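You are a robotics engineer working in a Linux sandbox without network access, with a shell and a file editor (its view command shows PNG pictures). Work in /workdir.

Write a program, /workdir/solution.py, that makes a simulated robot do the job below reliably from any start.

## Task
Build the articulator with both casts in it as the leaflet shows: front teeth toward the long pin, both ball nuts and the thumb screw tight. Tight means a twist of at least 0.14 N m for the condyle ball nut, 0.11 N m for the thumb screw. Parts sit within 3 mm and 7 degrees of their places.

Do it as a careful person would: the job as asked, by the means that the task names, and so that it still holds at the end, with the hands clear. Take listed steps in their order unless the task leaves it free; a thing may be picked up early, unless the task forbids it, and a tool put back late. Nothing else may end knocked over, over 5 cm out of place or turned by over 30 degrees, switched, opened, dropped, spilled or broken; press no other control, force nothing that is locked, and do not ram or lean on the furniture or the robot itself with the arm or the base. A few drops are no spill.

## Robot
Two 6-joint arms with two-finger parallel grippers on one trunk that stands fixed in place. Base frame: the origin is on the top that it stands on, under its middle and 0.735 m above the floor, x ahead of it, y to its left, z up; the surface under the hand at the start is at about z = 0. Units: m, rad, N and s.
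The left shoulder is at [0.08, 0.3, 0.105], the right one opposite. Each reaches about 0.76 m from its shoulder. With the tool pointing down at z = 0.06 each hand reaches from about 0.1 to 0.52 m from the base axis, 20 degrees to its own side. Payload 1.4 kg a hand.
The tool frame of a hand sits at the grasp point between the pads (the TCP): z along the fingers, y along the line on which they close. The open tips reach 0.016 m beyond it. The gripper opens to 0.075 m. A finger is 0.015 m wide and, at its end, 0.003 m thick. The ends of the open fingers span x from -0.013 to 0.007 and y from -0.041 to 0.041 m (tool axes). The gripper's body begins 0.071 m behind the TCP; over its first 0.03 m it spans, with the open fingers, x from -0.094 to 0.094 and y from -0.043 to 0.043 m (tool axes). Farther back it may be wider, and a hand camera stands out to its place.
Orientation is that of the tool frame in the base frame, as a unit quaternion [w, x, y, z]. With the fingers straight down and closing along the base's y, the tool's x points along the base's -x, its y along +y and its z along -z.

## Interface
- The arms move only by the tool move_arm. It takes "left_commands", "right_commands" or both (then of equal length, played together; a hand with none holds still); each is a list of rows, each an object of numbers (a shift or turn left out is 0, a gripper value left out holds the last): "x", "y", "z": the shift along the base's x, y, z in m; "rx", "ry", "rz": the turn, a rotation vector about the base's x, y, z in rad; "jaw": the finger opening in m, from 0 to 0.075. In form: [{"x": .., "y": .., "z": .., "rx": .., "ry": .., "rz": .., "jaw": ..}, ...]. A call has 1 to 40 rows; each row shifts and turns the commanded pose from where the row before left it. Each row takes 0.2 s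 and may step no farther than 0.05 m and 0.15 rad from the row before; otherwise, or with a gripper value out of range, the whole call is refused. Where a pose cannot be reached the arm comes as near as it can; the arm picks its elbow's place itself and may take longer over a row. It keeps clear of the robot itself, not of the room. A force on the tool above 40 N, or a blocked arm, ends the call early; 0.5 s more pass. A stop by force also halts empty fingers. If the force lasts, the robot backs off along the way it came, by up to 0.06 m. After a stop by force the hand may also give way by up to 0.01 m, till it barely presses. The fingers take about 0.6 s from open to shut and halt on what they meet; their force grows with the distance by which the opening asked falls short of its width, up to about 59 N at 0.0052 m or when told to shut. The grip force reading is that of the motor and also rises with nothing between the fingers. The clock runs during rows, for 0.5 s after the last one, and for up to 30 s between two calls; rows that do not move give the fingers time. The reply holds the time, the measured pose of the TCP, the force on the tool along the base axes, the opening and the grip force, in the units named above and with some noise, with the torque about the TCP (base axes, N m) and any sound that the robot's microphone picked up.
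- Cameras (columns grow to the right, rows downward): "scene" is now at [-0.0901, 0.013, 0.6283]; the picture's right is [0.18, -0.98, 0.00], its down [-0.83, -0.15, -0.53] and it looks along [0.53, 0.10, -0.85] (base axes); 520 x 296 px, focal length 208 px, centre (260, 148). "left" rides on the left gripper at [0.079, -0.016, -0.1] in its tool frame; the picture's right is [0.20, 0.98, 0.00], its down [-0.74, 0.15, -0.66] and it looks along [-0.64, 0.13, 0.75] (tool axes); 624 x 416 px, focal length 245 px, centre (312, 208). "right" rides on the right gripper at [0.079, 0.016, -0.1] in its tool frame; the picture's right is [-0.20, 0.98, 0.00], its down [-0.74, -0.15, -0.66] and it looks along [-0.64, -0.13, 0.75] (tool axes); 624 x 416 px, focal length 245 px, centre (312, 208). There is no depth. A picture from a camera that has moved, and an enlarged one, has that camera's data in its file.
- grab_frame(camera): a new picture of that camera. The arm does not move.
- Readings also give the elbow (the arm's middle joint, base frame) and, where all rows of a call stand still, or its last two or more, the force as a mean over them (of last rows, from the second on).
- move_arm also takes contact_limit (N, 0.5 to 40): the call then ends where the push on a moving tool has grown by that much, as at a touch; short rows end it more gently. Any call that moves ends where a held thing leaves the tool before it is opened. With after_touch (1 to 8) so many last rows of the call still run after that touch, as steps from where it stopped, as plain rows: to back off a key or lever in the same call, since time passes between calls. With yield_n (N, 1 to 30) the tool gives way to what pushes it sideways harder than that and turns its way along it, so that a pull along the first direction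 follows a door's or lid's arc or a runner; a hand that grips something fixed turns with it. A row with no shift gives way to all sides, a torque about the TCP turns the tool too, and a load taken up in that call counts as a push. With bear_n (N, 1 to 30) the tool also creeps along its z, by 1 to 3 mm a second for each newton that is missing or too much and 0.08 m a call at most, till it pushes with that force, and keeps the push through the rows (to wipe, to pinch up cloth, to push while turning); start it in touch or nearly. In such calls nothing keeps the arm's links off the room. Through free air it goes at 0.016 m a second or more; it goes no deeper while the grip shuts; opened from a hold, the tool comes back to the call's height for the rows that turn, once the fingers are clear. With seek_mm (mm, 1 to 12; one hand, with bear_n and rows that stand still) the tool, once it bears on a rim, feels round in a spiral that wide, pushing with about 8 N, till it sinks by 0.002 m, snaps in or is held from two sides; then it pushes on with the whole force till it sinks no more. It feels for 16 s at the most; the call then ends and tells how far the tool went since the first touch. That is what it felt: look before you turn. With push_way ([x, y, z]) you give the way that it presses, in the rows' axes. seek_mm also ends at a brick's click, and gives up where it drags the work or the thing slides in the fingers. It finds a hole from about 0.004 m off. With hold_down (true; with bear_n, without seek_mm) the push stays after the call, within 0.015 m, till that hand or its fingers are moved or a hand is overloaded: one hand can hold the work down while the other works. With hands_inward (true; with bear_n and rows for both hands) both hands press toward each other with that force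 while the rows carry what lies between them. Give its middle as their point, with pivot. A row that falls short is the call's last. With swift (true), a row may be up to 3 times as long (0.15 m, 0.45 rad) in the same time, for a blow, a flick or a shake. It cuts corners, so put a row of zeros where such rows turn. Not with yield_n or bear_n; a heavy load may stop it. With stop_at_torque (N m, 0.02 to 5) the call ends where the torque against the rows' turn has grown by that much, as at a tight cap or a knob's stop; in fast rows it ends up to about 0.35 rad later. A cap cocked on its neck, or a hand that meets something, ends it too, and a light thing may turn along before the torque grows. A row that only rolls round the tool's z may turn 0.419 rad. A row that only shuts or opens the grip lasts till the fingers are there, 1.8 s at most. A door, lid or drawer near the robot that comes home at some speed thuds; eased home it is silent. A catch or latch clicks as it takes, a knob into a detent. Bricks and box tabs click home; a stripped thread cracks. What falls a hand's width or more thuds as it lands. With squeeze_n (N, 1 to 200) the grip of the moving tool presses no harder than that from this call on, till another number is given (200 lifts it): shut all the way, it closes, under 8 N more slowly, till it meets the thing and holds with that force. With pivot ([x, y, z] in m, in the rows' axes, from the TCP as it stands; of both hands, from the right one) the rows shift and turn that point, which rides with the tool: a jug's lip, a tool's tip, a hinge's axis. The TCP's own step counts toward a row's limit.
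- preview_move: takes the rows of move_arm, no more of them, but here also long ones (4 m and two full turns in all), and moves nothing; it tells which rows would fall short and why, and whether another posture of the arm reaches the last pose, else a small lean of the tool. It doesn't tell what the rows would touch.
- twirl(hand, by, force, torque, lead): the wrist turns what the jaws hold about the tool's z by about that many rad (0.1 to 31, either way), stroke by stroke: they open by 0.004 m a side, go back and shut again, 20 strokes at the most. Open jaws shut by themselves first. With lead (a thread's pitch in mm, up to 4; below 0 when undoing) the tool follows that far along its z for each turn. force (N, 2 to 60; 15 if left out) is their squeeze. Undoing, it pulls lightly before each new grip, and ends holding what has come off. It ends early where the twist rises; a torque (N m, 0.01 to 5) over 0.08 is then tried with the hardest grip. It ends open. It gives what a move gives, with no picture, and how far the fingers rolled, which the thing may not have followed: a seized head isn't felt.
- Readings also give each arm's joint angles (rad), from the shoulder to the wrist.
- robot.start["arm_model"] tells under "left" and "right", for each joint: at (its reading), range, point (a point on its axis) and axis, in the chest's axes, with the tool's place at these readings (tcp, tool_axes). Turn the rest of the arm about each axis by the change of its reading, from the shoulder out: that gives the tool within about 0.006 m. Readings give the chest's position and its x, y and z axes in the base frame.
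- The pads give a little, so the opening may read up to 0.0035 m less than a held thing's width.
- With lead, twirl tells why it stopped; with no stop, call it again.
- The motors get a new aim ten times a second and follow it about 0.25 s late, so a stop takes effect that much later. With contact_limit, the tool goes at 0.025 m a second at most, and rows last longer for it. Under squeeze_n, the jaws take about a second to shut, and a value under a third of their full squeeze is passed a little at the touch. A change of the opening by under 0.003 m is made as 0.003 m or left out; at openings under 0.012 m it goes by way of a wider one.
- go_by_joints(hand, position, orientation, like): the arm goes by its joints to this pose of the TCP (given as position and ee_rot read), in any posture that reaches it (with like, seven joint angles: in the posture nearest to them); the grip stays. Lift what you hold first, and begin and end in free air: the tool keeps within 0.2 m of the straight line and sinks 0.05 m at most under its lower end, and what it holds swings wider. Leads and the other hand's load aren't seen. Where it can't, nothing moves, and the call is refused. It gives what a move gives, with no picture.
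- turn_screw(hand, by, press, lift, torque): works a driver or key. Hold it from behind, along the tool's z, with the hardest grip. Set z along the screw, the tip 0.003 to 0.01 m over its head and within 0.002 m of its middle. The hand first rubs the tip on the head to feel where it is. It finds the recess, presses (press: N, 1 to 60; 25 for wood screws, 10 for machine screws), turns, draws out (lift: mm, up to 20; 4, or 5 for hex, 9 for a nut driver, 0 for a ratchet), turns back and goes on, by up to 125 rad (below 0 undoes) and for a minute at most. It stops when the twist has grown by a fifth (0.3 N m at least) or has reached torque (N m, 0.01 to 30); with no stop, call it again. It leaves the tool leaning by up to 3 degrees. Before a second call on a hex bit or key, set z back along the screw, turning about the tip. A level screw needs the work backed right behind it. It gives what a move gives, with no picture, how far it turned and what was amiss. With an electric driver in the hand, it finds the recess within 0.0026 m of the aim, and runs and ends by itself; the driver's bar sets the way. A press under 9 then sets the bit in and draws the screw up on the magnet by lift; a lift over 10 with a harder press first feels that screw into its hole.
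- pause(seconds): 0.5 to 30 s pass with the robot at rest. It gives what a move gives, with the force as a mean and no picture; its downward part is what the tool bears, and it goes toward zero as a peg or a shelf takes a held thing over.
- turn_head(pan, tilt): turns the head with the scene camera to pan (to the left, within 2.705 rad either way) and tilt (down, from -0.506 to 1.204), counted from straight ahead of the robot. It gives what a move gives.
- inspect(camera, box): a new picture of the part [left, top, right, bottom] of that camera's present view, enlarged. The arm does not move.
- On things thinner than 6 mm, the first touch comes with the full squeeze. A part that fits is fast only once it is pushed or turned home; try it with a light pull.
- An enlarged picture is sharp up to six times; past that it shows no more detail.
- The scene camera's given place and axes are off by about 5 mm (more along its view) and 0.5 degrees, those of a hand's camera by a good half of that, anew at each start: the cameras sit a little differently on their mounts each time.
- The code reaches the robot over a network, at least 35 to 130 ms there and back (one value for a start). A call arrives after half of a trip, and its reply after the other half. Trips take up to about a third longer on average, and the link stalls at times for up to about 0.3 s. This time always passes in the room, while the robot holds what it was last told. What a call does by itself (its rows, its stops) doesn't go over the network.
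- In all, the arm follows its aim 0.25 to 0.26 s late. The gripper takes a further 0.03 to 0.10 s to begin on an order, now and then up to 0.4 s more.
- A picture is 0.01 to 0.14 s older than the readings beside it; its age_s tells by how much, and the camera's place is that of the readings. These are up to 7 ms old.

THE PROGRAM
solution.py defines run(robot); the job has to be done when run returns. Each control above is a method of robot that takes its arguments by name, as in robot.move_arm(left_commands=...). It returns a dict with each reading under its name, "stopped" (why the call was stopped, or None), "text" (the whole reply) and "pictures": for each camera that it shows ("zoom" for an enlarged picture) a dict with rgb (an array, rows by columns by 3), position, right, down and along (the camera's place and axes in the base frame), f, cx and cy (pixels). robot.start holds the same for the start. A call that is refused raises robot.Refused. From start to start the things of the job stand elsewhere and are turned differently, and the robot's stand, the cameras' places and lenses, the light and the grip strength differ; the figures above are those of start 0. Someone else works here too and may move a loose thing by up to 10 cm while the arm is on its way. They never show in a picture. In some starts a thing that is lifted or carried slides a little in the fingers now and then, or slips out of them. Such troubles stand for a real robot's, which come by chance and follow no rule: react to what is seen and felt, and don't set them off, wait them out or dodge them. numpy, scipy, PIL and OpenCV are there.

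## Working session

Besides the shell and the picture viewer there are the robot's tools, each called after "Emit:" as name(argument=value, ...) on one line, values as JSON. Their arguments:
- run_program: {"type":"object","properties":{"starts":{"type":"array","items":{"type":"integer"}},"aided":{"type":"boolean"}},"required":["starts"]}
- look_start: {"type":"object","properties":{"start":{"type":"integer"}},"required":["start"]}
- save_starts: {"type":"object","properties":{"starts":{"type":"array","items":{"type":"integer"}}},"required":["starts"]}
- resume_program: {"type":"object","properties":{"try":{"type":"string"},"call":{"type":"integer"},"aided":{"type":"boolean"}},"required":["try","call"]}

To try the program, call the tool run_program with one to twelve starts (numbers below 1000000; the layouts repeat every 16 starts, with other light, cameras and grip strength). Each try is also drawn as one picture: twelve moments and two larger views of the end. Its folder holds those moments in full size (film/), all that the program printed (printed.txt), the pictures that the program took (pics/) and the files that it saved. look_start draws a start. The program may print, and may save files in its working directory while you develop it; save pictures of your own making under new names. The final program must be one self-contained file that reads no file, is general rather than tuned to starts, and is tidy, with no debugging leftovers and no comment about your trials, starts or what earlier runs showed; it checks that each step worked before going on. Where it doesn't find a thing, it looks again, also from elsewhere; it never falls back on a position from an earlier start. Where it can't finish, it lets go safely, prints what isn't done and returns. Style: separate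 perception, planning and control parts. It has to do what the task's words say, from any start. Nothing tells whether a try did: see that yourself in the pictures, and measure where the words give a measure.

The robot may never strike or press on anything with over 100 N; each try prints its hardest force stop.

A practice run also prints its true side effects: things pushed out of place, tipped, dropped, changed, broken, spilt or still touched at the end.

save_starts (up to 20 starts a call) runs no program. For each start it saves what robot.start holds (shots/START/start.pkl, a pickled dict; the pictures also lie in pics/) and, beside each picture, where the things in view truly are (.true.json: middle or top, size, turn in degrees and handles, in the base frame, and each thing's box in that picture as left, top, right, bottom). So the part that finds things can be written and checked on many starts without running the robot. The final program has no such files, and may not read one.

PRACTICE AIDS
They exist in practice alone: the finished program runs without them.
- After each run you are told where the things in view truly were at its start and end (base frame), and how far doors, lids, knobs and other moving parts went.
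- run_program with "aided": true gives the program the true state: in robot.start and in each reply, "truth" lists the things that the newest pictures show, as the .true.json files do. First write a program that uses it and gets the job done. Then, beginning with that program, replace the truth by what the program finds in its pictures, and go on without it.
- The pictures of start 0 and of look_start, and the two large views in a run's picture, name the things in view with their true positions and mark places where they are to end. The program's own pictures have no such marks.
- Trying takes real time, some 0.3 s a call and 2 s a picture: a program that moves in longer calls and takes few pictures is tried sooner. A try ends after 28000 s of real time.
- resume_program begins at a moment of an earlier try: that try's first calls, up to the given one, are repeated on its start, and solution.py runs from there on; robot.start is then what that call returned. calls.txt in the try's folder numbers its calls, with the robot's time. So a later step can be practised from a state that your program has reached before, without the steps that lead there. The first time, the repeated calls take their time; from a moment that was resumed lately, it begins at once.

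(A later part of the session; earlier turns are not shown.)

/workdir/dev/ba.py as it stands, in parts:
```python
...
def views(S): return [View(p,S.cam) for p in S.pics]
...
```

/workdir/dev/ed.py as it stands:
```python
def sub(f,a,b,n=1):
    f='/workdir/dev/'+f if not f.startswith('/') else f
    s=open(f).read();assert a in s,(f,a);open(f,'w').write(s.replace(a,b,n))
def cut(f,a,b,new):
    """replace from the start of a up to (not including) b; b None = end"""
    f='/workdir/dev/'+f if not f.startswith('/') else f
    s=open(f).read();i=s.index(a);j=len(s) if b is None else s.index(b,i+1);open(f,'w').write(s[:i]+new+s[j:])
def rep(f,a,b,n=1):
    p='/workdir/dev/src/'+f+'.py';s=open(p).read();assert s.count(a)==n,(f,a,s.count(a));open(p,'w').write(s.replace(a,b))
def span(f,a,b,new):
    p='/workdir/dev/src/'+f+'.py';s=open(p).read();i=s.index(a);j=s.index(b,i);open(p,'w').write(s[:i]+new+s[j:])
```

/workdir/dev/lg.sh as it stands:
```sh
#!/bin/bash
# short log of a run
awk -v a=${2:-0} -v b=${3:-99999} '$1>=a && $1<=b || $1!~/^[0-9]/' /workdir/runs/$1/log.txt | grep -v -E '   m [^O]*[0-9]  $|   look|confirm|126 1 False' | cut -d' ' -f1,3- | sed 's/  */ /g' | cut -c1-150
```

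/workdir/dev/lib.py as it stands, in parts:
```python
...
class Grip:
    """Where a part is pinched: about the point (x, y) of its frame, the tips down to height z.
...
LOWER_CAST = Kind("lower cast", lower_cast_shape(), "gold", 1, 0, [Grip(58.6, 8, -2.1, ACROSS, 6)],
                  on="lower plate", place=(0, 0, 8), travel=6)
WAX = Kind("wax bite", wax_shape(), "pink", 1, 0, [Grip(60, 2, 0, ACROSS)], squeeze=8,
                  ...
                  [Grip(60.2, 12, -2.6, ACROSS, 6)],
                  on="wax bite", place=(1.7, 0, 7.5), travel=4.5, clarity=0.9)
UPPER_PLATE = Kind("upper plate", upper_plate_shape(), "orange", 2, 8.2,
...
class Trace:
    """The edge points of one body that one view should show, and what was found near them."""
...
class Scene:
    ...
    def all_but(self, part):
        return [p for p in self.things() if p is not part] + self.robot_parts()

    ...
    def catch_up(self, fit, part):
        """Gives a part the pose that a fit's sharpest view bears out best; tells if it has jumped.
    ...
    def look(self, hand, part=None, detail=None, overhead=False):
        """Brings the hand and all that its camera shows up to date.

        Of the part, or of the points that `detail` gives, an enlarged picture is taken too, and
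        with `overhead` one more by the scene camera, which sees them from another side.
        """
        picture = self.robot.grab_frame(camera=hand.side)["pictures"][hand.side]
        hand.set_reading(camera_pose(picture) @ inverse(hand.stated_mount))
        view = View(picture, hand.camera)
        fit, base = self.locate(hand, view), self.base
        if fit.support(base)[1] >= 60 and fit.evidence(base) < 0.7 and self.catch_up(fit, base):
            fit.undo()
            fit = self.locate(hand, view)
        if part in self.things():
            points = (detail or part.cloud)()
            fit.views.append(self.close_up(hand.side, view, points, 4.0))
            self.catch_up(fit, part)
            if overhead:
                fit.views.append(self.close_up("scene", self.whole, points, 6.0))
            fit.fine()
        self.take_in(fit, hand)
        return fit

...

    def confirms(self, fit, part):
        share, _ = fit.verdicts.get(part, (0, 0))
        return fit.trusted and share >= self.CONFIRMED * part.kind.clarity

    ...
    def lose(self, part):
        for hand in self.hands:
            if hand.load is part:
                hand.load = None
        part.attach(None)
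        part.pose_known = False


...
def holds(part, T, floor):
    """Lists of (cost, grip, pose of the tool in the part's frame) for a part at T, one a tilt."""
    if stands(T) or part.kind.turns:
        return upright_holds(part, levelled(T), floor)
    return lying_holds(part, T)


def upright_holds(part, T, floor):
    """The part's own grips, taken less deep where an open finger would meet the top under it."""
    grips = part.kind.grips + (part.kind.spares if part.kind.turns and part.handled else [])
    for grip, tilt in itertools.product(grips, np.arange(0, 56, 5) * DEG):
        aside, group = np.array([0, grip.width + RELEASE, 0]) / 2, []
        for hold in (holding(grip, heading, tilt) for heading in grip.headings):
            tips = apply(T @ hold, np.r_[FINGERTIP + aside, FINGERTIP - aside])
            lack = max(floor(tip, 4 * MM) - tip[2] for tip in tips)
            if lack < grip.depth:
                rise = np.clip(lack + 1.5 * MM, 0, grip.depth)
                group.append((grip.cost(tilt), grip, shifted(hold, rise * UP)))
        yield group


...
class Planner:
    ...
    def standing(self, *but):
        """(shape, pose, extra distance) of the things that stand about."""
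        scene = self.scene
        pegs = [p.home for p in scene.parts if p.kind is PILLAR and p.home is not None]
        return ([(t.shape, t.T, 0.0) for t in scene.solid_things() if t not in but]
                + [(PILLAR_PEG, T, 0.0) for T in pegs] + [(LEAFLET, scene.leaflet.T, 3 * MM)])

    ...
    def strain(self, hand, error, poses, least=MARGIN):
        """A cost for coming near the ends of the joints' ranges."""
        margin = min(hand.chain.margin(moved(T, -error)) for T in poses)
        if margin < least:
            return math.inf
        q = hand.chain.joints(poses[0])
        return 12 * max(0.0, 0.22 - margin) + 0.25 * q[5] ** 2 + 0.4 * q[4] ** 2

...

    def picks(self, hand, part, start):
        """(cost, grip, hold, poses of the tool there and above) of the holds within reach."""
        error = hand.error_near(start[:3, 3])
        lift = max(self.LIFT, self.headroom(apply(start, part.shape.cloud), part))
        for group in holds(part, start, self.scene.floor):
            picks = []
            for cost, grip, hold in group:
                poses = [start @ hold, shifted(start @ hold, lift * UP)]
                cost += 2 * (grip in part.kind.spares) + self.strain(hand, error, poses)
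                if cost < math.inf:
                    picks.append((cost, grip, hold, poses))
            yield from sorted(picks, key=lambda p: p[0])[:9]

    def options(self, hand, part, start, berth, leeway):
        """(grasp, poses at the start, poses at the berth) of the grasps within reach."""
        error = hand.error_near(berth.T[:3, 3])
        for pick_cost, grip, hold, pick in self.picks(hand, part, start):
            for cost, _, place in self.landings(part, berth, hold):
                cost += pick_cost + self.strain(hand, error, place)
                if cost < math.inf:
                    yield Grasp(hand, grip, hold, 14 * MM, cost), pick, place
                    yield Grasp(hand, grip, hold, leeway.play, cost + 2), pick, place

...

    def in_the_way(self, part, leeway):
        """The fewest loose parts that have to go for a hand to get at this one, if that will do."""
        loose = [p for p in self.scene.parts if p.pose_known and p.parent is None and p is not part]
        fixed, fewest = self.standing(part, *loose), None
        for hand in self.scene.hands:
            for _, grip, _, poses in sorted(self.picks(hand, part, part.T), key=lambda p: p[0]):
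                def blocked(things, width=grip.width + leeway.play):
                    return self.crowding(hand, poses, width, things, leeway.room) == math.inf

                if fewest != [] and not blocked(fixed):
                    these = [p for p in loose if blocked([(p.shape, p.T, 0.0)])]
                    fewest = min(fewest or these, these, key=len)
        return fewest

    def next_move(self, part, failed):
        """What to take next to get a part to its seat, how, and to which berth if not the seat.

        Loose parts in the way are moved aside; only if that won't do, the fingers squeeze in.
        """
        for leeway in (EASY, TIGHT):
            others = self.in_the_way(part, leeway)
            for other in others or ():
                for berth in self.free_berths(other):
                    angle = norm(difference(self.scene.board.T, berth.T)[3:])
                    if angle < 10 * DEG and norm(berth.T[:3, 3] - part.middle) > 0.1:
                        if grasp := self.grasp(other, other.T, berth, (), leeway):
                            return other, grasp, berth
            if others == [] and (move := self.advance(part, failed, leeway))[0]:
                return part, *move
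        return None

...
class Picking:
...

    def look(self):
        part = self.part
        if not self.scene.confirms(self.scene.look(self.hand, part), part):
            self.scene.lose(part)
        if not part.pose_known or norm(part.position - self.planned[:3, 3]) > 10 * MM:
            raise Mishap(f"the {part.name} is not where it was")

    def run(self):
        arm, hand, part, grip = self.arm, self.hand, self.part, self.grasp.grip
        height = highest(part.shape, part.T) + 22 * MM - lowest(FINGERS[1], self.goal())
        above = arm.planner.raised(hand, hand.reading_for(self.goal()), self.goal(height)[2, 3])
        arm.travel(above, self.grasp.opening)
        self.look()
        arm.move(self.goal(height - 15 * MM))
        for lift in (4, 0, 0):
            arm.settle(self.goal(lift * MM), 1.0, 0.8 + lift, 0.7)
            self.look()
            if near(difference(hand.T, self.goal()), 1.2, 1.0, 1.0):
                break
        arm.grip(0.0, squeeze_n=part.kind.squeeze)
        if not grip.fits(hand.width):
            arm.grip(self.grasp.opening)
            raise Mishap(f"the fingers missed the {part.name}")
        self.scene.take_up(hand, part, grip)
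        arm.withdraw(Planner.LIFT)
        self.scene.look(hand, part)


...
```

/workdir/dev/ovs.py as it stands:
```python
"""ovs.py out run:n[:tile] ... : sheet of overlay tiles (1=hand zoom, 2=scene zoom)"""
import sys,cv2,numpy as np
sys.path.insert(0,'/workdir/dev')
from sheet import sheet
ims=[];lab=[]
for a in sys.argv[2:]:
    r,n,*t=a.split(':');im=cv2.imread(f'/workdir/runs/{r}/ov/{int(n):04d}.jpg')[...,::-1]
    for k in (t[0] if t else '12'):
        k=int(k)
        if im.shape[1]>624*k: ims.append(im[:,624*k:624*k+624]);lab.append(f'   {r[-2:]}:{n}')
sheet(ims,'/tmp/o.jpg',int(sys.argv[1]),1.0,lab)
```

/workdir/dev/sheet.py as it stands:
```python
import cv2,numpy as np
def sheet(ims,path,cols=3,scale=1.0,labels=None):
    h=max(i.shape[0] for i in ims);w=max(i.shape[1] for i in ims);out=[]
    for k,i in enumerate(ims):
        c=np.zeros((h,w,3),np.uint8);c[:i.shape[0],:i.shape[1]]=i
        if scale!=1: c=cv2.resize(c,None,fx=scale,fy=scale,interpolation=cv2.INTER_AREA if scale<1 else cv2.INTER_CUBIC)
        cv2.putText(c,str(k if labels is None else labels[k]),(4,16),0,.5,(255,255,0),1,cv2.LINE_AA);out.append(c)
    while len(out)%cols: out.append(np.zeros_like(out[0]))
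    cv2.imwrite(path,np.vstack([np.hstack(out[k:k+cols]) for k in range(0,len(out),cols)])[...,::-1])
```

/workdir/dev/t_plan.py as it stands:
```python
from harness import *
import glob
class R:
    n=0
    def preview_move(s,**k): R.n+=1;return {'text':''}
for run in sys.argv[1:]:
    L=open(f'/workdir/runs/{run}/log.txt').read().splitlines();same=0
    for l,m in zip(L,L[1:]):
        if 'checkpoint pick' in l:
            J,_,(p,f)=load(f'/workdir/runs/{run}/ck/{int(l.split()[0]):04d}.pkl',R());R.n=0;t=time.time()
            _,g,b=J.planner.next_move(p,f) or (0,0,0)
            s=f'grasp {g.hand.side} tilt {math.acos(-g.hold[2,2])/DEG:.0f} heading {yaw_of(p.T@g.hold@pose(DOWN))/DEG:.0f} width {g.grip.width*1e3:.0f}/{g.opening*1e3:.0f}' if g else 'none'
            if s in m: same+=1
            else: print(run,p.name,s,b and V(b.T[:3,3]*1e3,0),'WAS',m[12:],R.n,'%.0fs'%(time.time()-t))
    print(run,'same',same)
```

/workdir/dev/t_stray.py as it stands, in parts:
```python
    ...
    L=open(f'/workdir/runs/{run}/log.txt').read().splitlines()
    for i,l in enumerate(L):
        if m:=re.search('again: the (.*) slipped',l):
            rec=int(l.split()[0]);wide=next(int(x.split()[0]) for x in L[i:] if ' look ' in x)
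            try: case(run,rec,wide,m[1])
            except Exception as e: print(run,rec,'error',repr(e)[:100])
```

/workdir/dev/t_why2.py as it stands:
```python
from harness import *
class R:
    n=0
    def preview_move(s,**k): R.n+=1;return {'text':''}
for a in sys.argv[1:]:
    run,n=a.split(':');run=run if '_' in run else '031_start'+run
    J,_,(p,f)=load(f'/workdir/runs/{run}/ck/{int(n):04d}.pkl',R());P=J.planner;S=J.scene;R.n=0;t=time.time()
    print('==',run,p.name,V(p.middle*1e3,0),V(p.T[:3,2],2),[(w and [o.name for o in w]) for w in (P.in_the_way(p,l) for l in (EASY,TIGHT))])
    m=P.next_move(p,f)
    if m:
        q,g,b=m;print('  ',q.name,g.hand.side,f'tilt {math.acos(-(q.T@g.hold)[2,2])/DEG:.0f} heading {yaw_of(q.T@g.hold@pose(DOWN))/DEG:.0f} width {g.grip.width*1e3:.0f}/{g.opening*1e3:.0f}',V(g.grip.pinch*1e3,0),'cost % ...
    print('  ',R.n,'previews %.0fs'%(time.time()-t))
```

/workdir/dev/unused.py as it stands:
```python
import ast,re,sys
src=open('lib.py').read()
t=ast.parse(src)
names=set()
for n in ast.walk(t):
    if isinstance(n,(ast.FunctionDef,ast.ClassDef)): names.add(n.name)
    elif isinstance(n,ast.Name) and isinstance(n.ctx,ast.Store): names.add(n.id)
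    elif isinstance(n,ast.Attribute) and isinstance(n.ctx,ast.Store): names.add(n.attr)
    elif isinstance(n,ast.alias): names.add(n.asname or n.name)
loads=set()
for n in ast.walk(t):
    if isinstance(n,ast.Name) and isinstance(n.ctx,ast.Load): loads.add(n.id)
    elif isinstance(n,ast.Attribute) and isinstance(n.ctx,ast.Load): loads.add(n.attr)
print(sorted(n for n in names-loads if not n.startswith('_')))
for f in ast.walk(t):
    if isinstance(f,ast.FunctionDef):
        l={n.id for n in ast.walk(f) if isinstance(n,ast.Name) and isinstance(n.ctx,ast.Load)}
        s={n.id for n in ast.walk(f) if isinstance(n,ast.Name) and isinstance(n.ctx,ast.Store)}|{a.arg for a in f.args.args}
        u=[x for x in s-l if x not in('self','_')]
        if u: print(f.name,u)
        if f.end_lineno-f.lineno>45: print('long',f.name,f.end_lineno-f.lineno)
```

```bash
cd /workdir/dev; ./lg.sh 032_start89; ./lg.sh 033_start91
```

```text
99 == checkpoint recover 
104 verified [.93 0.99] [416 215 17] [-.2 -1.0 -.0]
104 search pillar [.57 .49 .42 .33 .94 .94 .63 .62 .62 .61 .74 .71] True [411 186 16][-.2 -1.0 -.0]
104 == checkpoint pick pillar
105 !! Trying again: no hand can bring the pillar to its place.
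105 == checkpoint recover 
110 verified [.93 1.00] [417 215 15] [-.2 -1.0 .0]
110 search pillar [.64 .63 .42 .40 .37 .26 .90 .45 .95 .00] True [412 186 16][-.2 -1.0 .0]
110 == checkpoint pick pillar
115 grasp lower cast left tilt 15 heading -101 width 59/63 via [225 -12 8] [.0 .0 1.0] 1s
165 verified [.94 1.00] [401 157 17] [.4 .9 -.0]
165 search pillar [.49 .39 .39 .20 .18 .95 .95 .94 .93 .72 .71 .94 .89] True [412 184 17][.4 .9 -.0]
165 == checkpoint pick pillar
414 grasp pillar left tilt 96 heading 69 width 20/34 via [370 205 18] [-.2 -1.0 .0] 60s
452 verified [.93 0.99] [371 203 16] [-.2 -1.0 -.0]
452 search pillar [.62 .62 .58 .42 .42 .41 0.99 0.98 0.98 0.97 .70 .70 0.98 .00] True [366 174 16][-.2 -1.0 -.0]
452 == checkpoint pick pillar
477 grasp pillar right tilt 51 heading 80 width 20/34 via [303 -72 8] [.0 .0 1.0] 7s
523 verified [.91 .92] [304 -71 7] [.0 .0 1.0]
523 search pillar [0.98 0.98 0.97 .59 .95 .95 .95 .85 .54 .51 0.98 .00] True [305 -71 37][.0 .0 1.0]
523 == checkpoint pick pillar
528 grasp pillar left tilt 20 heading -56 width 20/34 1s
549 == checkpoint place pillar
597 == after place pillar [.3 .0 .0 .0 .8 .0]
597 !! mounted 1
165 == checkpoint recover 
170 verified [0.97 0.97] [361 192 21] [-.0 .2 1.0]
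170 search cross bar [.91 .91 .91 .91 .90 .83 .25 .24] True [361 192 26][-.0 .2 1.0]
170 == checkpoint pick cross bar
359 grasp cross bar left tilt 10 heading -70 width 24/38 via [324 20 8] [.0 .0 1.0] 6s
396 verified [0.99 1.00] [325 19 7] [.0 .0 1.0]
396 search cross bar [1.00 1.00 1.00 1.00 1.00 .88 1.00 .25] True [325 19 12][.0 .0 1.0]
396 == checkpoint pick cross bar
401 grasp cross bar left tilt 10 heading -38 width 24/38 0s
418 == checkpoint place cross bar
441 == after place cross bar [.4 .0 -.0 -.0 -.4 -.0]
441 !! mounted 2
```

```bash
cd /workdir/dev; export OMP_NUM_THREADS=1 OPENBLAS_NUM_THREADS=1; python3 - <<'E'
from ed import *
rep('h_plan','(part.kind.spares if part.kind.turns and part.handled else [])','(part.kind.spares if part.kind.turns else [])')
rep('h_plan','def picks(self, hand, part, start):','def picks(self, hand, part, start, leeway):')
rep('h_plan','''        for group in holds(part, start, self.scene.floor):
            picks = []
''','''        spare_cost = 2.0 if part.handled or leeway is TIGHT else math.inf
        for group in holds(part, start, self.scene.floor):
            picks = []
''')
rep('h_plan','''                cost += 2 * (grip in part.kind.spares) + self.strain(hand, error, poses)
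''','''                cost += self.strain(hand, error, poses)
                cost += spare_cost if grip in part.kind.spares else 0.0
''')
rep('h_plan','self.picks(hand, part, start):','self.picks(hand, part, start, leeway):')
span('h_plan','    def in_the_way','    def next_move','''    def in_the_way(self, part, leeway):
        """The fewest loose parts that must go for a hand to get at this one; None if no use."""
        loose = [p for p in self.scene.parts if p.pose_known and p.parent is None and p is not part]
        fixed, choices = self.standing(part, *loose), []
        for hand in self.scene.hands:
            picks = sorted(self.picks(hand, part, part.T, leeway), key=lambda p: p[0])
            for _, grip, _, poses in picks:
                crowding = functools.partial(self.crowding, hand, poses, grip.width + leeway.play,
                                             least=leeway.room)
                if [] not in choices and crowding(fixed) < math.inf:
                    choices.append([p for p in loose if crowding([(p.shape, p.T, 0)]) == math.inf])
        return min(choices, key=len, default=None)

''')
rep('c_parts','''                  on="lower plate", place=(0, 0, 8), travel=6)''','''                  on="lower plate", place=(0, 0, 8), travel=6,
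                  spares=[Grip(58, 8, -2.1, ACROSS, 6, y) for y in (-11, 11)])''')
rep('c_parts','''travel=4.5, clarity=0.9)''','''travel=4.5, clarity=0.9,
                  spares=[Grip(59.5, 12, -2.6, ACROSS, 6, y) for y in (-11, 11)])''')
E
head -24 src/a_geometry.py
```

```text
"""Builds the dental articulator of the leaflet, with both casts in it.

The file has five parts: geometry, the shapes of the parts, perception, planning and control.
The job itself, step by step, stands at the end.  Lengths are in metres, except in the shape
tables, which are in millimetres.
"""
import contextlib
import itertools
import math

import cv2
import numpy as np
from scipy.linalg import block_diag
from scipy.spatial import ConvexHull
from scipy.spatial.distance import cdist
from scipy.spatial.transform import Rotation

cv2.setNumThreads(1)

# =============================================================================================
# Geometry
# =============================================================================================

MM = 0.001
```

```bash
cd /workdir/dev; export OMP_NUM_THREADS=1 OPENBLAS_NUM_THREADS=1; sed -i 's/^import contextlib$/import contextlib\nimport functools/' src/a_geometry.py; python3 build.py; python3 - <<'E'
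s=open('t_plan.py').read()
s=s.replace("for l,m in zip(L,L[1:]):\n        if 'checkpoint pick' in l:\n","for i,l in enumerate(L):\n        if 'checkpoint pick' in l:\n            m=next((x for x in L[i:] if '  grasp' in x),'')\n")
open('t_plan.py','w').write(s)
E
(python3 t_plan.py 031_start79 031_start87 031_start95 031_start96 & python3 t_why2.py 032_start89:104 97:792 93:853 92:861; wait) | cut -c1-170; cat ../solution.py
```

```text
== 032_start89 pillar [411 186 16] [.18 0.98 .02] [['lower cast'], ['lower cast']]
   lower cast left tilt 25 heading -101 width 58/72 [-2 11 14] cost 5.6 [225 -12 8][.0 .0 1.0] yaw -10   16 previews 2s
== 031_start97 wax bite [401 159 22] [-.18 .14 0.97] [[], []]
   wax bite left tilt 33 heading -61 width 60/74 [0 9 7] cost 5.7 [391 302 8][.0 .0 1.0] yaw 85   128 previews 5s
== 031_start93 wax bite [272 189 14] [-.00 .00 1.00] [['upper cast'], []]
   upper cast left tilt 20 heading -84 width 60/74 [-3 0 18] cost 1.8 [394 292 8][.0 .0 1.0] yaw 6   8 previews 1s
== 031_start92 ball nut [386 248 16] [.28 -.91 -.32] [['lower cast'], ['lower cast']]
   lower cast left tilt 1 heading 96 width 59/73 [-2 0 14] cost 1.1 [346 358 8][.0 .0 1.0] yaw 5   4 previews 0s
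031_start79 upper arm grasp right tilt 25 heading -12 width 28/42 None WAS grasp right tilt 30 heading -12 width 28/42 0s 12 0s
031_start79 incisal pin grasp left tilt 50 heading -72 width 15/29 None WAS  grasp left tilt 55 heading -87 width 15/29 0s 6 1s
031_start79 same 12
031_start87 pillar grasp left tilt 25 heading 17 width 20/34 None WAS rasp left tilt 20 heading 17 width 20/34 1s 4 1s
031_start87 same 17
031_start95 incisal pin grasp left tilt 50 heading -72 width 15/29 None WAS  grasp left tilt 55 heading -87 width 15/29 0s 6 1s
031_start95 same 13
031_start96 same 14
import sys; sys.path.insert(0,'/workdir/dev')
from harness import *
def run(robot): by_start(robot,{89:('031',99,1),91:('031',165,2),92:('031',428,4),93:('031',848,8,9),97:('031',787,8)})
```

Emit:
resume_program(try="031_start92", call=428)

```text
start 92: the program ran to its end; ended at 1407 s after 1789 calls; force stops 0; side effects: none; picture: runs/034_start92/film.png
truly, at the start (base frame, m): pillar middle [0.237, 0.487, 0.038], turned -85.0 degrees; cross bar middle [0.429, 0.429, 0.021], turned -85.0 degrees; incisal table middle [0.283, -0.131, 0.014], turned -85.0 degrees; lower mounting plate middle [0.249, 0.363, 0.015], turned -85.0 degrees; lower cast middle [0.345, 0.281, 0.025], turned -85.0 degrees; wax bite middle [0.434, 0.29, 0.014], turned -85.0 degrees; upper cast middle [0.251, 0.263, 0.029], turned -85.0 degrees; upper mounting plate middle [0.486, -0.007, 0.021], turned -85.0 degrees; upper arm middle [0.426, -0.173, 0.025], turned -85.0 degrees; incisal pin middle [0.294, -0.239, 0.064], turned -84.0 degrees; condyle ball nut middle [0.328, 0.48, 0.023], turned -85.0 degrees; condyle ball nut middle [0.333, 0.426, 0.023], turned -85.0 degrees; thumb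 screw middle [0.289, -0.191, 0.038], turned -85.0 degrees; articulator base middle [0.351, 0.131, 0.055], turned -85.0 degrees; articulator work board middle [0.355, 0.131, 0.019], turned -85.0 degrees; leaflet middle [0.612, 0.145, 0.133], turned -85.0 degrees
truly, at the end (base frame, m): pillar middle [0.415, 0.195, 0.051], turned -142.0 degrees; pillar middle [0.427, 0.085, 0.051], turned -139.0 degrees; cross bar middle [0.421, 0.14, 0.086], turned 96.0 degrees; incisal table middle [0.284, -0.131, 0.014], turned -85.0 degrees; lower mounting plate middle [0.249, 0.363, 0.015], turned -85.0 degrees; lower cast middle [0.35, 0.358, 0.025], turned -86.0 degrees; wax bite middle [0.434, 0.29, 0.014], turned -85.0 degrees; upper cast middle [0.251, 0.263, 0.029], turned -85.0 degrees; upper mounting plate middle [0.486, -0.007, 0.021], turned -85.0 degrees; upper arm middle [0.426, -0.173, 0.025], turned -85.0 degrees; incisal pin middle [0.294, -0.239, 0.064], turned -84.0 degrees; condyle ball nut middle [0.426, 0.085, 0.106], turned -152.0 degrees; condyle ball nut middle [0.415, 0.194, 0.106], turned -129.0 degrees; thumb screw middle [0.289, -0.191, 0.038], turned -85.0 degrees; articulator base middle [0.351, 0.133, 0.055], turned -84.0 degrees; articulator work board middle [0.355, 0.132, 0.019], turned -85.0 degrees
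832 Trying again: the ball nut is not where it was.
1185 Trying again: the ball nut is not where it was.
1550 Trying again: the ball nut is not where it was.
2217 mounted 4
```

Emit:
resume_program(try="031_start97", call=787)

```text
start 97: the program ran to its end; ended at 1348 s after 214 calls; force stops 0; side effects: none; picture: runs/035_start97/film.png
truly, at the start (base frame, m): pillar middle [0.312, 0.458, 0.038], turned -95.0 degrees; pillar middle [0.307, 0.403, 0.038], turned -95.0 degrees; cross bar middle [0.49, 0.368, 0.021], turned -95.0 degrees; incisal table middle [0.251, -0.159, 0.014], turned -95.0 degrees; lower mounting plate middle [0.301, 0.333, 0.015], turned -95.0 degrees; lower cast middle [0.382, 0.236, 0.025], turned -95.0 degrees; wax bite middle [0.471, 0.229, 0.014], turned -95.0 degrees; upper cast middle [0.286, 0.234, 0.029], turned -95.0 degrees; upper mounting plate middle [0.471, -0.072, 0.021], turned -95.0 degrees; upper arm middle [0.384, -0.225, 0.025], turned -95.0 degrees; incisal pin middle [0.242, -0.27, 0.064], turned -95.0 degrees; condyle ball nut middle [0.4, 0.435, 0.023], turned -95.0 degrees; condyle ball nut middle [0.396, 0.381, 0.023], turned -95.0 degrees; thumb screw middle [0.246, -0.219, 0.038], turned -95.0 degrees; articulator base middle [0.362, 0.087, 0.055], turned -95.0 degrees; articulator work board middle [0.366, 0.087, 0.019], turned -95.0 degrees
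truly, at the end (base frame, m): pillar middle [0.436, 0.138, 0.051], turned -135.0 degrees; cross bar middle [0.432, 0.084, 0.086], turned 85.0 degrees; incisal table middle [0.293, 0.094, 0.028], turned -66.0 degrees; lower cast middle [0.349, 0.09, 0.047], turned -93.0 degrees; wax bite middle [0.349, 0.091, 0.066], turned -94.0 degrees; upper cast middle [0.286, 0.234, 0.029], turned -95.0 degrees; upper mounting plate middle [0.471, -0.072, 0.021], turned -95.0 degrees; upper arm middle [0.384, -0.225, 0.025], turned -95.0 degrees; incisal pin middle [0.241, -0.269, 0.064], turned -95.0 degrees; condyle ball nut middle [0.435, 0.138, 0.106], turned -149.0 degrees; thumb screw middle [0.246, -0.219, 0.038], turned -95.0 degrees; articulator base middle [0.362, 0.088, 0.055], turned -94.0 degrees; articulator work board middle [0.366, 0.087, 0.019], turned -95.0 degrees; leaflet middle [0.62, 0.066, 0.133], turned -95.0 degrees
1001 mounted 8
```

```bash
cd /workdir/dev; for r in $(ls ../runs | tail -2); do echo $r; ./lg.sh $r | head -50; done
```

```text
034_start92
428 == checkpoint recover 
434 verified [.91 0.98] [381 261 22] [.3 -.9 -.3]
434 search ball nut [.70 .72 .72 .63 .88 .81 .67 .66 .36 .00] True [385 248 17][.3 -.9 -.3]
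434 == checkpoint pick ball nut
439 grasp lower cast left tilt 0 heading 96 width 59/73 via [346 358 8] [.0 .0 1.0] 0s
481 verified [.68 .71] [378 255 22] [.9 .1 -.4]
482 verified [.91 0.97] [385 262 21] [.1 -.9 -.3]
482 search ball nut [.78 .74 .73 .72 .70 .66 .81 .78 .75 .72 .68 .59 .84 .79 .79 .78 .73 .54 .83 .00] True [387 249 16][.1 -.9 -.3]
482 == checkpoint pick ball nut
825 grasp ball nut left tilt 103 heading 100 width 20/34 via [359 459 18] [-.6 -.8 .0] 54s
832 !! Trying again: the ball nut is not where it was.
832 == checkpoint recover 
837 verified [.91 0.97] [385 263 21] [.1 -.9 -.3]
837 search ball nut [.82 .81 .77 .71 .69 .64 .76 .75 .74 .71 .71 .70 .84 .83 .81 .79 .76 .67 .87 .00] True [387 249 17][.1 -.9 -.3]
837 == checkpoint pick ball nut
1178 grasp ball nut left tilt 103 heading 101 width 20/34 via [360 459 18] [-.6 -.8 .0] 53s
1185 !! Trying again: the ball nut is not where it was.
1185 == checkpoint recover 
1190 verified [.91 0.96] [385 263 21] [.1 -.9 -.3]
1190 search ball nut [.78 .74 .74 .73 .68 .20 .75 .75 .75 .72 .72 .58 .84 .81 .71 .66 .65 .62 .86 .00] True [387 249 17][.1 -.9 -.3]
1190 == checkpoint pick ball nut
1543 grasp ball nut left tilt 103 heading 103 width 20/34 via [365 450 18] [-1.0 -.1 .0] 53s
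1550 !! Trying again: the ball nut is not where it was.
1550 == checkpoint recover 
1555 verified [.91 0.97] [385 262 21] [.2 -.9 -.3]
1555 search ball nut [.78 .78 .76 .67 .12 .74 .74 .74 .66 .66 .65 .87 .84 .80 .78 .69 .65 .88 .27] True [387 249 16][.2 -.9 -.3]
1555 == checkpoint pick ball nut
1900 grasp ball nut left tilt 103 heading 102 width 20/34 via [360 459 18] [-.6 -.8 .0] 55s
1907 catch_up ball nut [-.6 -1.3 .1 -1.1 .6 -6.4]
1913 catch_up ball nut [-.2 -1.8 -.7 -2.4 .3 -8.6]
1939 verified [.90 .95] [362 458 17] [-.6 -.8 -.0]
1940 verified [.90 0.95] [365 460 13] [-.6 -.8 -.0]
1940 search ball nut [.80 .76 .76 .74 .71 .67 .89 .89 .87 .87 .76 .66 .79 .74 .74 .73 .71 .71 .85 .00] True [356 448 13][-.6 -.8 -.0]
1940 == checkpoint pick ball nut
1977 grasp ball nut left tilt 56 heading 51 width 20/34 via [274 458 8] [.0 .0 1.0] 7s
2017 verified [0.97 0.99] [273 465 8] [-.0 -.0 1.0]
2017 search ball nut [1.00 0.99 0.96 0.96 0.96 .93 .85 .84 .83 .74 .72 .70 .89 .86 .85 .83 .79 .68 0.99 .00] True [273 465 23][-.0 -.0 1.0]
2017 == checkpoint pick ball nut
2022 grasp ball nut left tilt 10 heading 33 width 20/34 2s
2036 == checkpoint place ball nut
2055 == after place ball nut [.3 -.1 6.7 .1 -1.1 .0]
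2055 == checkpoint tighten ball nut
2217 == after tighten ball nut [.6 .3 -.1 .9 -.5 .0]
2217 !! mounted 4
035_start97
787 == checkpoint recover 
792 verified [0.99 0.99] [402 158 16] [-.2 .1 1.0]
792 search wax bite [.92 .92 .92 .91 .91 .23 .22] True [401 159 21][-.2 .1 1.0]
792 == checkpoint pick wax bite
921 grasp wax bite left tilt 20 heading -61 width 60/74 via [391 302 8] [.0 .0 1.0] 5s
963 verified [0.99 1.00] [393 302 8] [-.0 -.0 1.0]
963 search wax bite [0.99 0.99 0.98 0.98 0.98 0.98 0.98 .23] True [393 302 14][-.0 -.0 1.0]
963 == checkpoint pick wax bite
968 grasp wax bite left tilt 0 heading -5 width 60/74 0s
983 == checkpoint place wax bite
1001 == after place wax bite [-.0 .4 -.2 -.0 .2 .0]
1001 !! mounted 8
```

```bash
cd /workdir/dev; awk '($1>=826 && $1<=832)||($1>=1179 && $1<=1185)||($1>=1901 && $1<=1921)' ../runs/034_start92/log.txt | cut -c1-130 | grep -v '   m l'; ls ../runs/034_start92/ov | awk -F. '($1>825 && $1<835)||($1>1900 && $1<1925)' | tr '\n' ' '; python3 ovs.py 3 $(ls ../runs/034_start92/ov | awk -F. '($1>825 && $1<835)||($1>1900 && $1<1920){printf "034_start92:%d:1 ",$1}')
```

```text
828 734s   look l 2 0.92 [-1.1 1.5 .2]  
828 734s   confirm ball nut 0.94/172
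832 739s   look l 2 0.92 [.5 .3 -.8]  
832 739s   confirm ball nut 0.00/0
832 739s !! Trying again: the ball nut is not where it was.
832 739s == checkpoint recover 
1181 823s   look l 2 0.92 [-.1 .9 .0]  
1181 823s   confirm ball nut 0.93/171
1185 828s   look l 2 0.93 [.6 -.8 -.5]  
1185 828s   confirm ball nut 0.00/0
1185 828s !! Trying again: the ball nut is not where it was.
1185 828s == checkpoint recover 
1903 1008s   look l 2 0.92 [-.4 .6 .1]  
1903 1008s   confirm ball nut 0.92/170
1907 1012s   catch_up ball nut [-.6 -1.3 .1 -1.1 .6 -6.4]
1907 1012s   look l 2 0.93 [-.2 .2 .0]  
1907 1012s   confirm ball nut 0.94/37
1910 1016s   look l 2 0.94 [.0 -.6 .4]  
1910 1016s   confirm ball nut 0.90/240
1913 1019s   catch_up ball nut [-.2 -1.8 -.7 -2.4 .3 -8.6]
1913 1019s   look l 2 0.90 [-.4 -.5 -.1]  
1913 1019s   confirm ball nut 0.90/38
1914 1021s    m squeeze=40.0 l=2 [-.8 -.5 -.3 -.1 .3 -.2] F [0 -0 1] T -0.03 w 18.9 34  
1917 1023s   look l 2 0.92 [.1 .3 -.4] load 0.88/150 mv 2.6,2.3 
1921 1028s   look l 3 0.90 [-.2 1.0 -2.5] load 0.95/219 mv 1.1,0.9  base [.6 -1.1 .3]
0828.jpg 0832.jpg 1903.jpg 1907.jpg 1910.jpg 1913.jpg 1917.jpg 1921.jpg 
```

View /tmp/o.jpg

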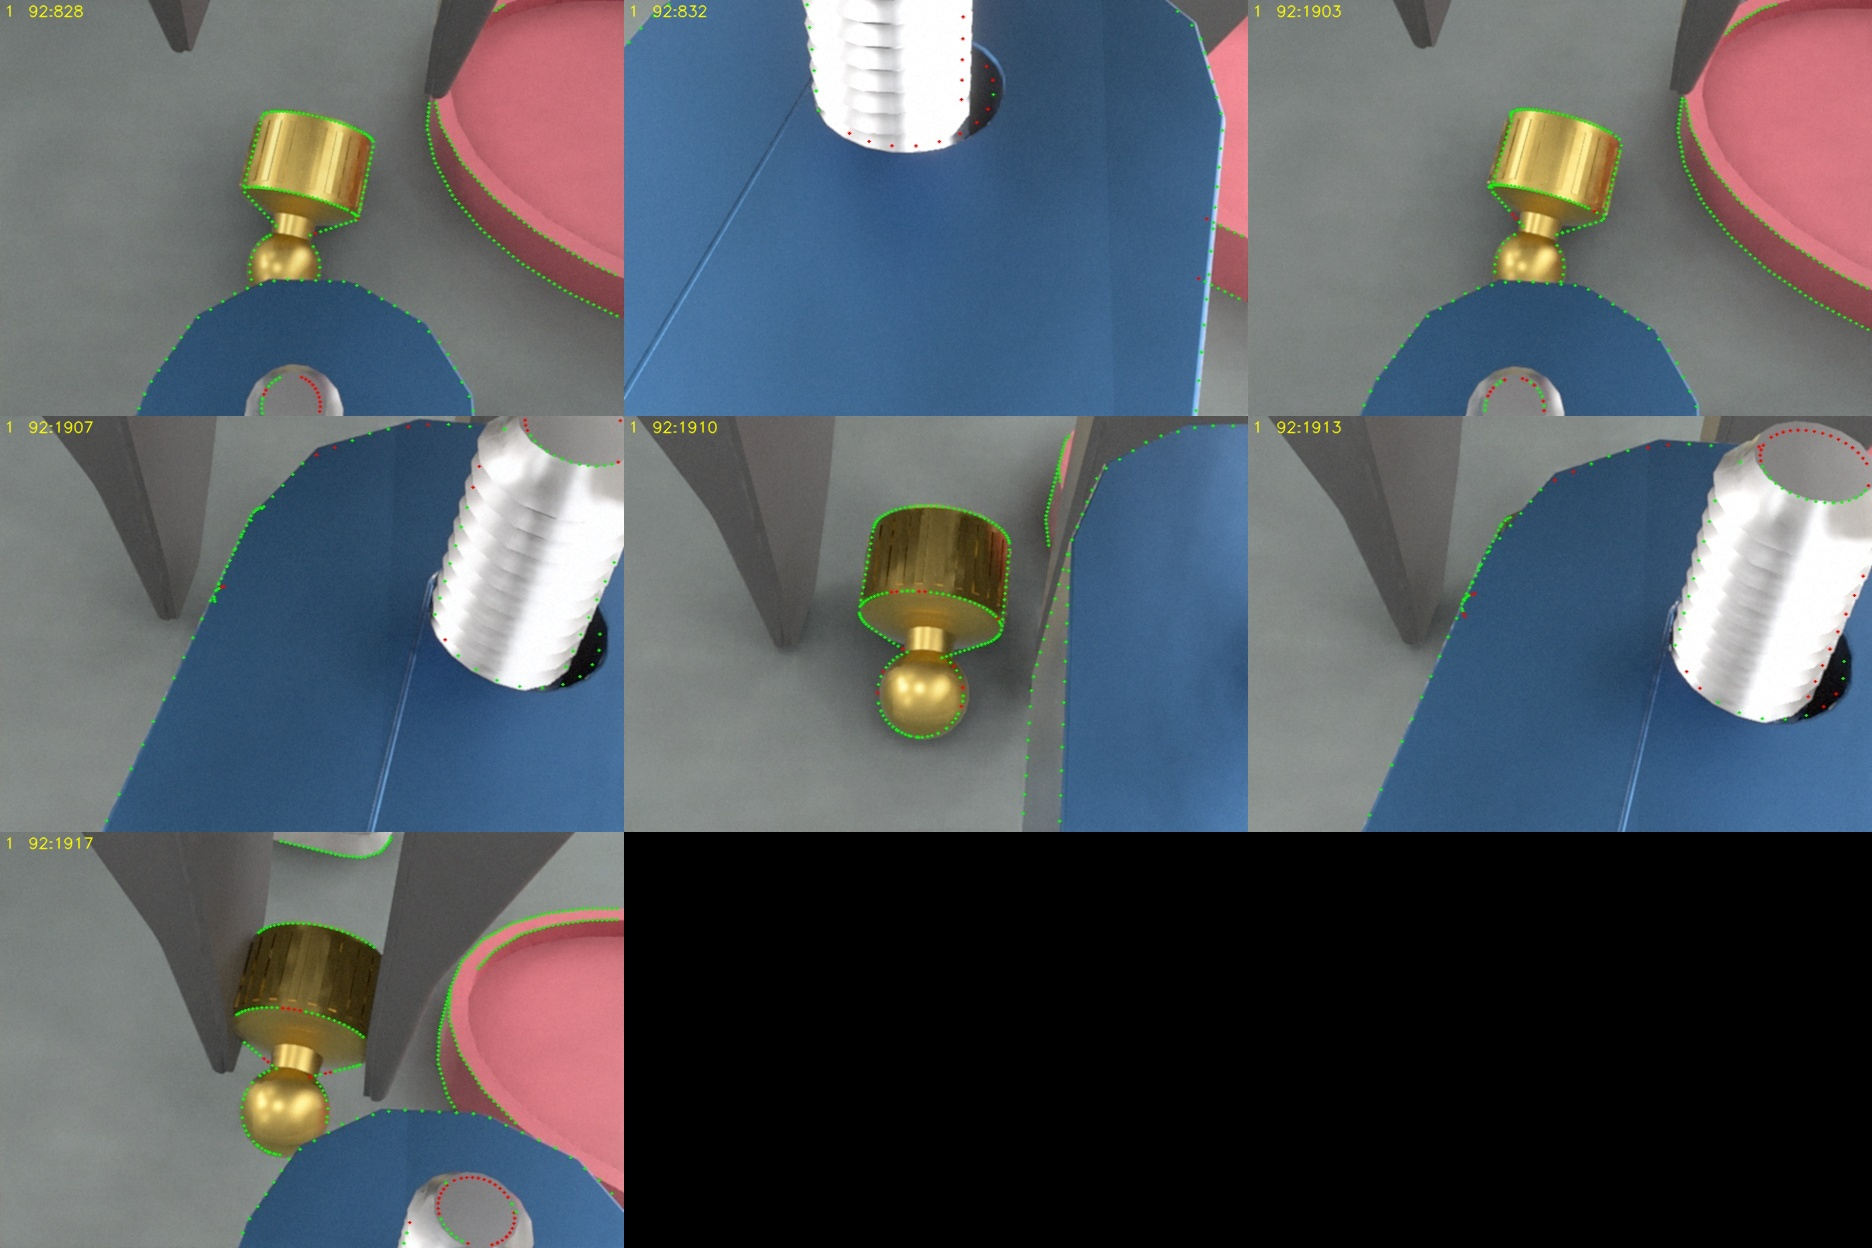

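```bash
cd /workdir/dev; export OMP_NUM_THREADS=1 OPENBLAS_NUM_THREADS=1; python3 - <<'E'
from ed import *
rep('i_fit','''    def look(self):
        part = self.part
        if not self.scene.confirms(self.scene.look(self.hand, part), part):
            self.scene.lose(part)
''','''    def look(self, may_be_hidden=False):
        part = self.part
        fit = self.scene.look(self.hand, part)
        excused = may_be_hidden and fit.trusted and self.scene.is_hidden(fit.views[-1], part)
        if not (self.scene.confirms(fit, part) or excused):
            self.scene.lose(part)
''')
rep('i_fit','''0.8 + lift, 0.7)
            self.look()
''','''0.8 + lift, 0.7)
            self.look(may_be_hidden=True)
''')
rep('g_scene','''            self.catch_up(fit, part)
            if overhead:''','''            if not self.is_hidden(fit.views[-1], part):
                self.catch_up(fit, part)
            if overhead:''')
rep('g_scene','''    def confirms(self, fit, part):''','''    def is_hidden(self, view, part):
        return len(Trace(view, part, self.all_but(part))) < 25

    def confirms(self, fit, part):''')
E
python3 build.py; python3 unused.py; awk 'length>100' lib.py; python3 -m pyflakes lib.py 2>&1 | head; diff <(cat src_028/*.py) lib.py | grep -c '^[<>]'; grep -n -i -E "start ?[0-9]|trial|earlier run|debug|open\(|pickle|truth" lib.py; sed -n '/    def picks/,/    def sweep/p' src/h_plan.py
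```

```text
[]
python3.13: No module named pyflakes
369
1630:            trial = Fit(fit.views[-1:], [part], self.things() + self.robot_parts(), [part]).fine()
1633:            evidence = trial.evidence(part)
    def picks(self, hand, part, start, leeway):
        """(cost, grip, hold, poses of the tool there and above) of the holds within reach."""
        error = hand.error_near(start[:3, 3])
        lift = max(self.LIFT, self.headroom(apply(start, part.shape.cloud), part))
        spare_cost = 2.0 if part.handled or leeway is TIGHT else math.inf
        for group in holds(part, start, self.scene.floor):
            picks = []
            for cost, grip, hold in group:
                poses = [start @ hold, shifted(start @ hold, lift * UP)]
                cost += self.strain(hand, error, poses)
                cost += spare_cost if grip in part.kind.spares else 0.0
                if cost < math.inf:
                    picks.append((cost, grip, hold, poses))
            yield from sorted(picks, key=lambda p: p[0])[:9]

    def options(self, hand, part, start, berth, leeway):
        """(grasp, poses at the start, poses at the berth) of the grasps within reach."""
        error = hand.error_near(berth.T[:3, 3])
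        for pick_cost, grip, hold, pick in self.picks(hand, part, start, leeway):
            for cost, _, place in self.landings(part, berth, hold):
                cost += pick_cost + self.strain(hand, error, place)
                if cost < math.inf:
                    yield Grasp(hand, grip, hold, 14 * MM, cost), pick, place
                    yield Grasp(hand, grip, hold, leeway.play, cost + 2), pick, place

    def grasp(self, part, start, berth, failed=(), leeway=EASY):
        """The best grasp, if any, that takes a part from a pose to a berth; failed ones cost."""
        options = [option for hand in self.scene.hands
                   for option in self.options(hand, part, start, berth, leeway)]
        for grasp, _, _ in options:
            grasp.cost += sum(grasp.likeness(f) for f in failed)
        things, crowdings, barred = self.standing(part), {}, {}

        def crowding(hand, poses, width, least=EASY.room):
            key = (hand, poses[0].round(5).tobytes(), width)
            if key not in crowdings:
                crowdings[key] = self.crowding(hand, poses, width, things, least)
            return crowdings[key]

        def is_barred(hand, T):
            key = (hand, T.round(5).tobytes())
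            if key not in barred:
                barred[key] = self.is_barred(hand, T)
            return barred[key]

        best, least = None, math.inf
        for grasp, pick, place in sorted(options, key=lambda o: o[0].cost):
            if grasp.cost >= least:
                break
            grasp.cost += crowding(grasp.hand, pick, grasp.opening, leeway.room)
            if grasp.cost < least:
                grasp.cost += crowding(grasp.hand, place, grasp.grip.width + RELEASE)
            if grasp.cost < least and not any(is_barred(grasp.hand, T) for T in pick + place):
                best, least = grasp, grasp.cost
        return best

    def landing(self, hand, berth):
        """The best pose in a berth's frame for the hand's load, as that lies in the fingers now."""
        error, things = hand.error_near(berth.T[:3, 3]), self.standing(hand.load)
        best = (math.inf, None)
        for cost, T, poses in self.landings(hand.load, berth, inverse(hand.load.local)):
            cost += self.strain(hand, error, poses, 0.0)
            if cost < best[0]:
                cost += self.crowding(hand, poses, hand.width + RELEASE, things, -1.5 * MM)
            best = min(best, (cost, T), key=lambda b: b[0])
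        if best[1] is None:
            raise Mishap(f"the {hand.load.name} lies badly in the fingers")
        return best[1]

    def spots(self, part, count=3):
        """Points of the board with room for a part, preferably near it and well within reach."""
        scene = self.scene
        points = grid(scene.board.T, (-0.09, 0.09), (-0.33, 0.33), 15 * MM)
        taken = [t.cloud() for t in scene.things() if t is not part]
        taken += [apply(p.home, p.shape.cloud) for p in scene.parts
                  if p.home is not None and (p.kind.raised or p.kind is PILLAR)]
        room = cdist(points[:, :2], np.concatenate(taken)[:, :2]).min(1) - part.shape.radius
        reach = cdist(points[:, :2], [h.chain.foot[:2] for h in scene.hands]).min(1)
        cost = (np.linalg.norm(points - part.middle, axis=1) + 10 * np.maximum(0, 30 * MM - room)
                + 3 * np.abs(reach - 0.33))
        for _ in range(count):
            best = points[np.argmin(cost)]
            cost[np.linalg.norm(points - best, axis=1) < 70 * MM] = math.inf
            yield best

    def own_berth(self, part):
        """The place that a part came from, if that is free, in a list."""
        scene, kind, homes = self.scene, part.kind, []
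        if part.home is not None and 0 not in kind.tips:
            homes = sorted(scene.sockets(part), key=lambda T: norm((T - part.home)[:3, 3]))[:1]
        elif part.home is not None:
            homes = [part.home]
        least = PILLAR_PEG.high[2] if kind is PILLAR else Berth.OPEN
        return [Berth(T, max(self.headroom(apply(T, part.shape.cloud), part) - 10 * MM, least))
                for T in homes if all(gap(part.shape, T, t.shape, t.T, MM) > 0
                                      for t in scene.things() if t not in (part, scene.holder))]

    def free_berths(self, part):
        """Poses on free spots of the board in which a part can wait, upright or lying."""
        kind, square = part.kind, yaw_of(self.scene.board.T)
        squat = part.shape.high[2] < 35 * MM and not kind.turns
        leans = np.array([0, 12, -12, 24, -24] if squat else [0]) * DEG
        tips = [tip for tip in kind.tips if tip == 0 or abs(tip - math.pi / 2) < 5 * DEG]
        for tip, spot in itertools.product(tips, self.spots(part)):
            count = 8 if tip else 5 if kind.turns else 1
            point = spot + (0 if tip else part.shape.low[2]) * UP
            for turn in np.array([0, 45, -45, 90, -90, 135, -135, 180])[:count] * DEG:
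                yield Berth(kind.lying(tip, square + turn, point), Berth.OPEN, leans)

    def berths(self, part):
        return self.own_berth(part) + list(self.free_berths(part))

    def advance(self, part, failed, leeway):
        """A grasp that takes a part to its seat; else one to a berth on the way, and that berth.

        A part that has toppled or offers only a spare grip goes by a berth, where that can be done.
        """
        seat = Berth(self.scene.seat(part), part.kind.travel)
        direct = self.grasp(part, part.T, seat, failed, leeway)
        if direct and stands(part.T) and direct.grip in part.kind.grips:
            return direct, None
        onward, berths = [], self.berths(part)
        for moves_left in (1, 2, 3):
            nearer, moves = {}, []
            for berth in (b for b in berths if stands(b.T) or moves_left > 1):
                costs = [g.cost for b in onward[:3] + [seat] if (g := self.grasp(part, berth.T, b))]
                if costs:
                    nearer[berth] = min(costs)
                    if grasp := self.grasp(part, part.T, berth, failed, leeway):
                        moves.append((grasp, berth))
            if moves:
                return min(moves, key=lambda m: m[0].cost + 1.5 * nearer[m[1]])
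            if direct:
                break
            onward, berths = sorted(nearer, key=nearer.get), [b for b in berths if b not in nearer]
        return direct, None

    def in_the_way(self, part, leeway):
        """The fewest loose parts that must go for a hand to get at this one; None if no use."""
        loose = [p for p in self.scene.parts if p.pose_known and p.parent is None and p is not part]
        fixed, choices = self.standing(part, *loose), []
        for hand in self.scene.hands:
            picks = sorted(self.picks(hand, part, part.T, leeway), key=lambda p: p[0])
            for _, grip, _, poses in picks:
                crowding = functools.partial(self.crowding, hand, poses, grip.width + leeway.play,
                                             least=leeway.room)
                if [] not in choices and crowding(fixed) < math.inf:
                    choices.append([p for p in loose if crowding([(p.shape, p.T, 0)]) == math.inf])
        return min(choices, key=len, default=None)

    def next_move(self, part, failed):
        """What to take next to get a part to its seat, how, and to which berth if not the seat.

        Loose parts in the way are moved aside; only if that won't do, the fingers squeeze in.
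        """
        for leeway in (EASY, TIGHT):
            others = self.in_the_way(part, leeway)
            for other in others or ():
                for berth in self.free_berths(other):
                    angle = norm(difference(self.scene.board.T, berth.T)[3:])
                    if angle < 10 * DEG and norm(berth.T[:3, 3] - part.middle) > 0.1:
                        if grasp := self.grasp(other, other.T, berth, (), leeway):
                            return other, grasp, berth
            if others == [] and (move := self.advance(part, failed, leeway))[0]:
                return part, *move
        return None

    def sweep(self, part):
```

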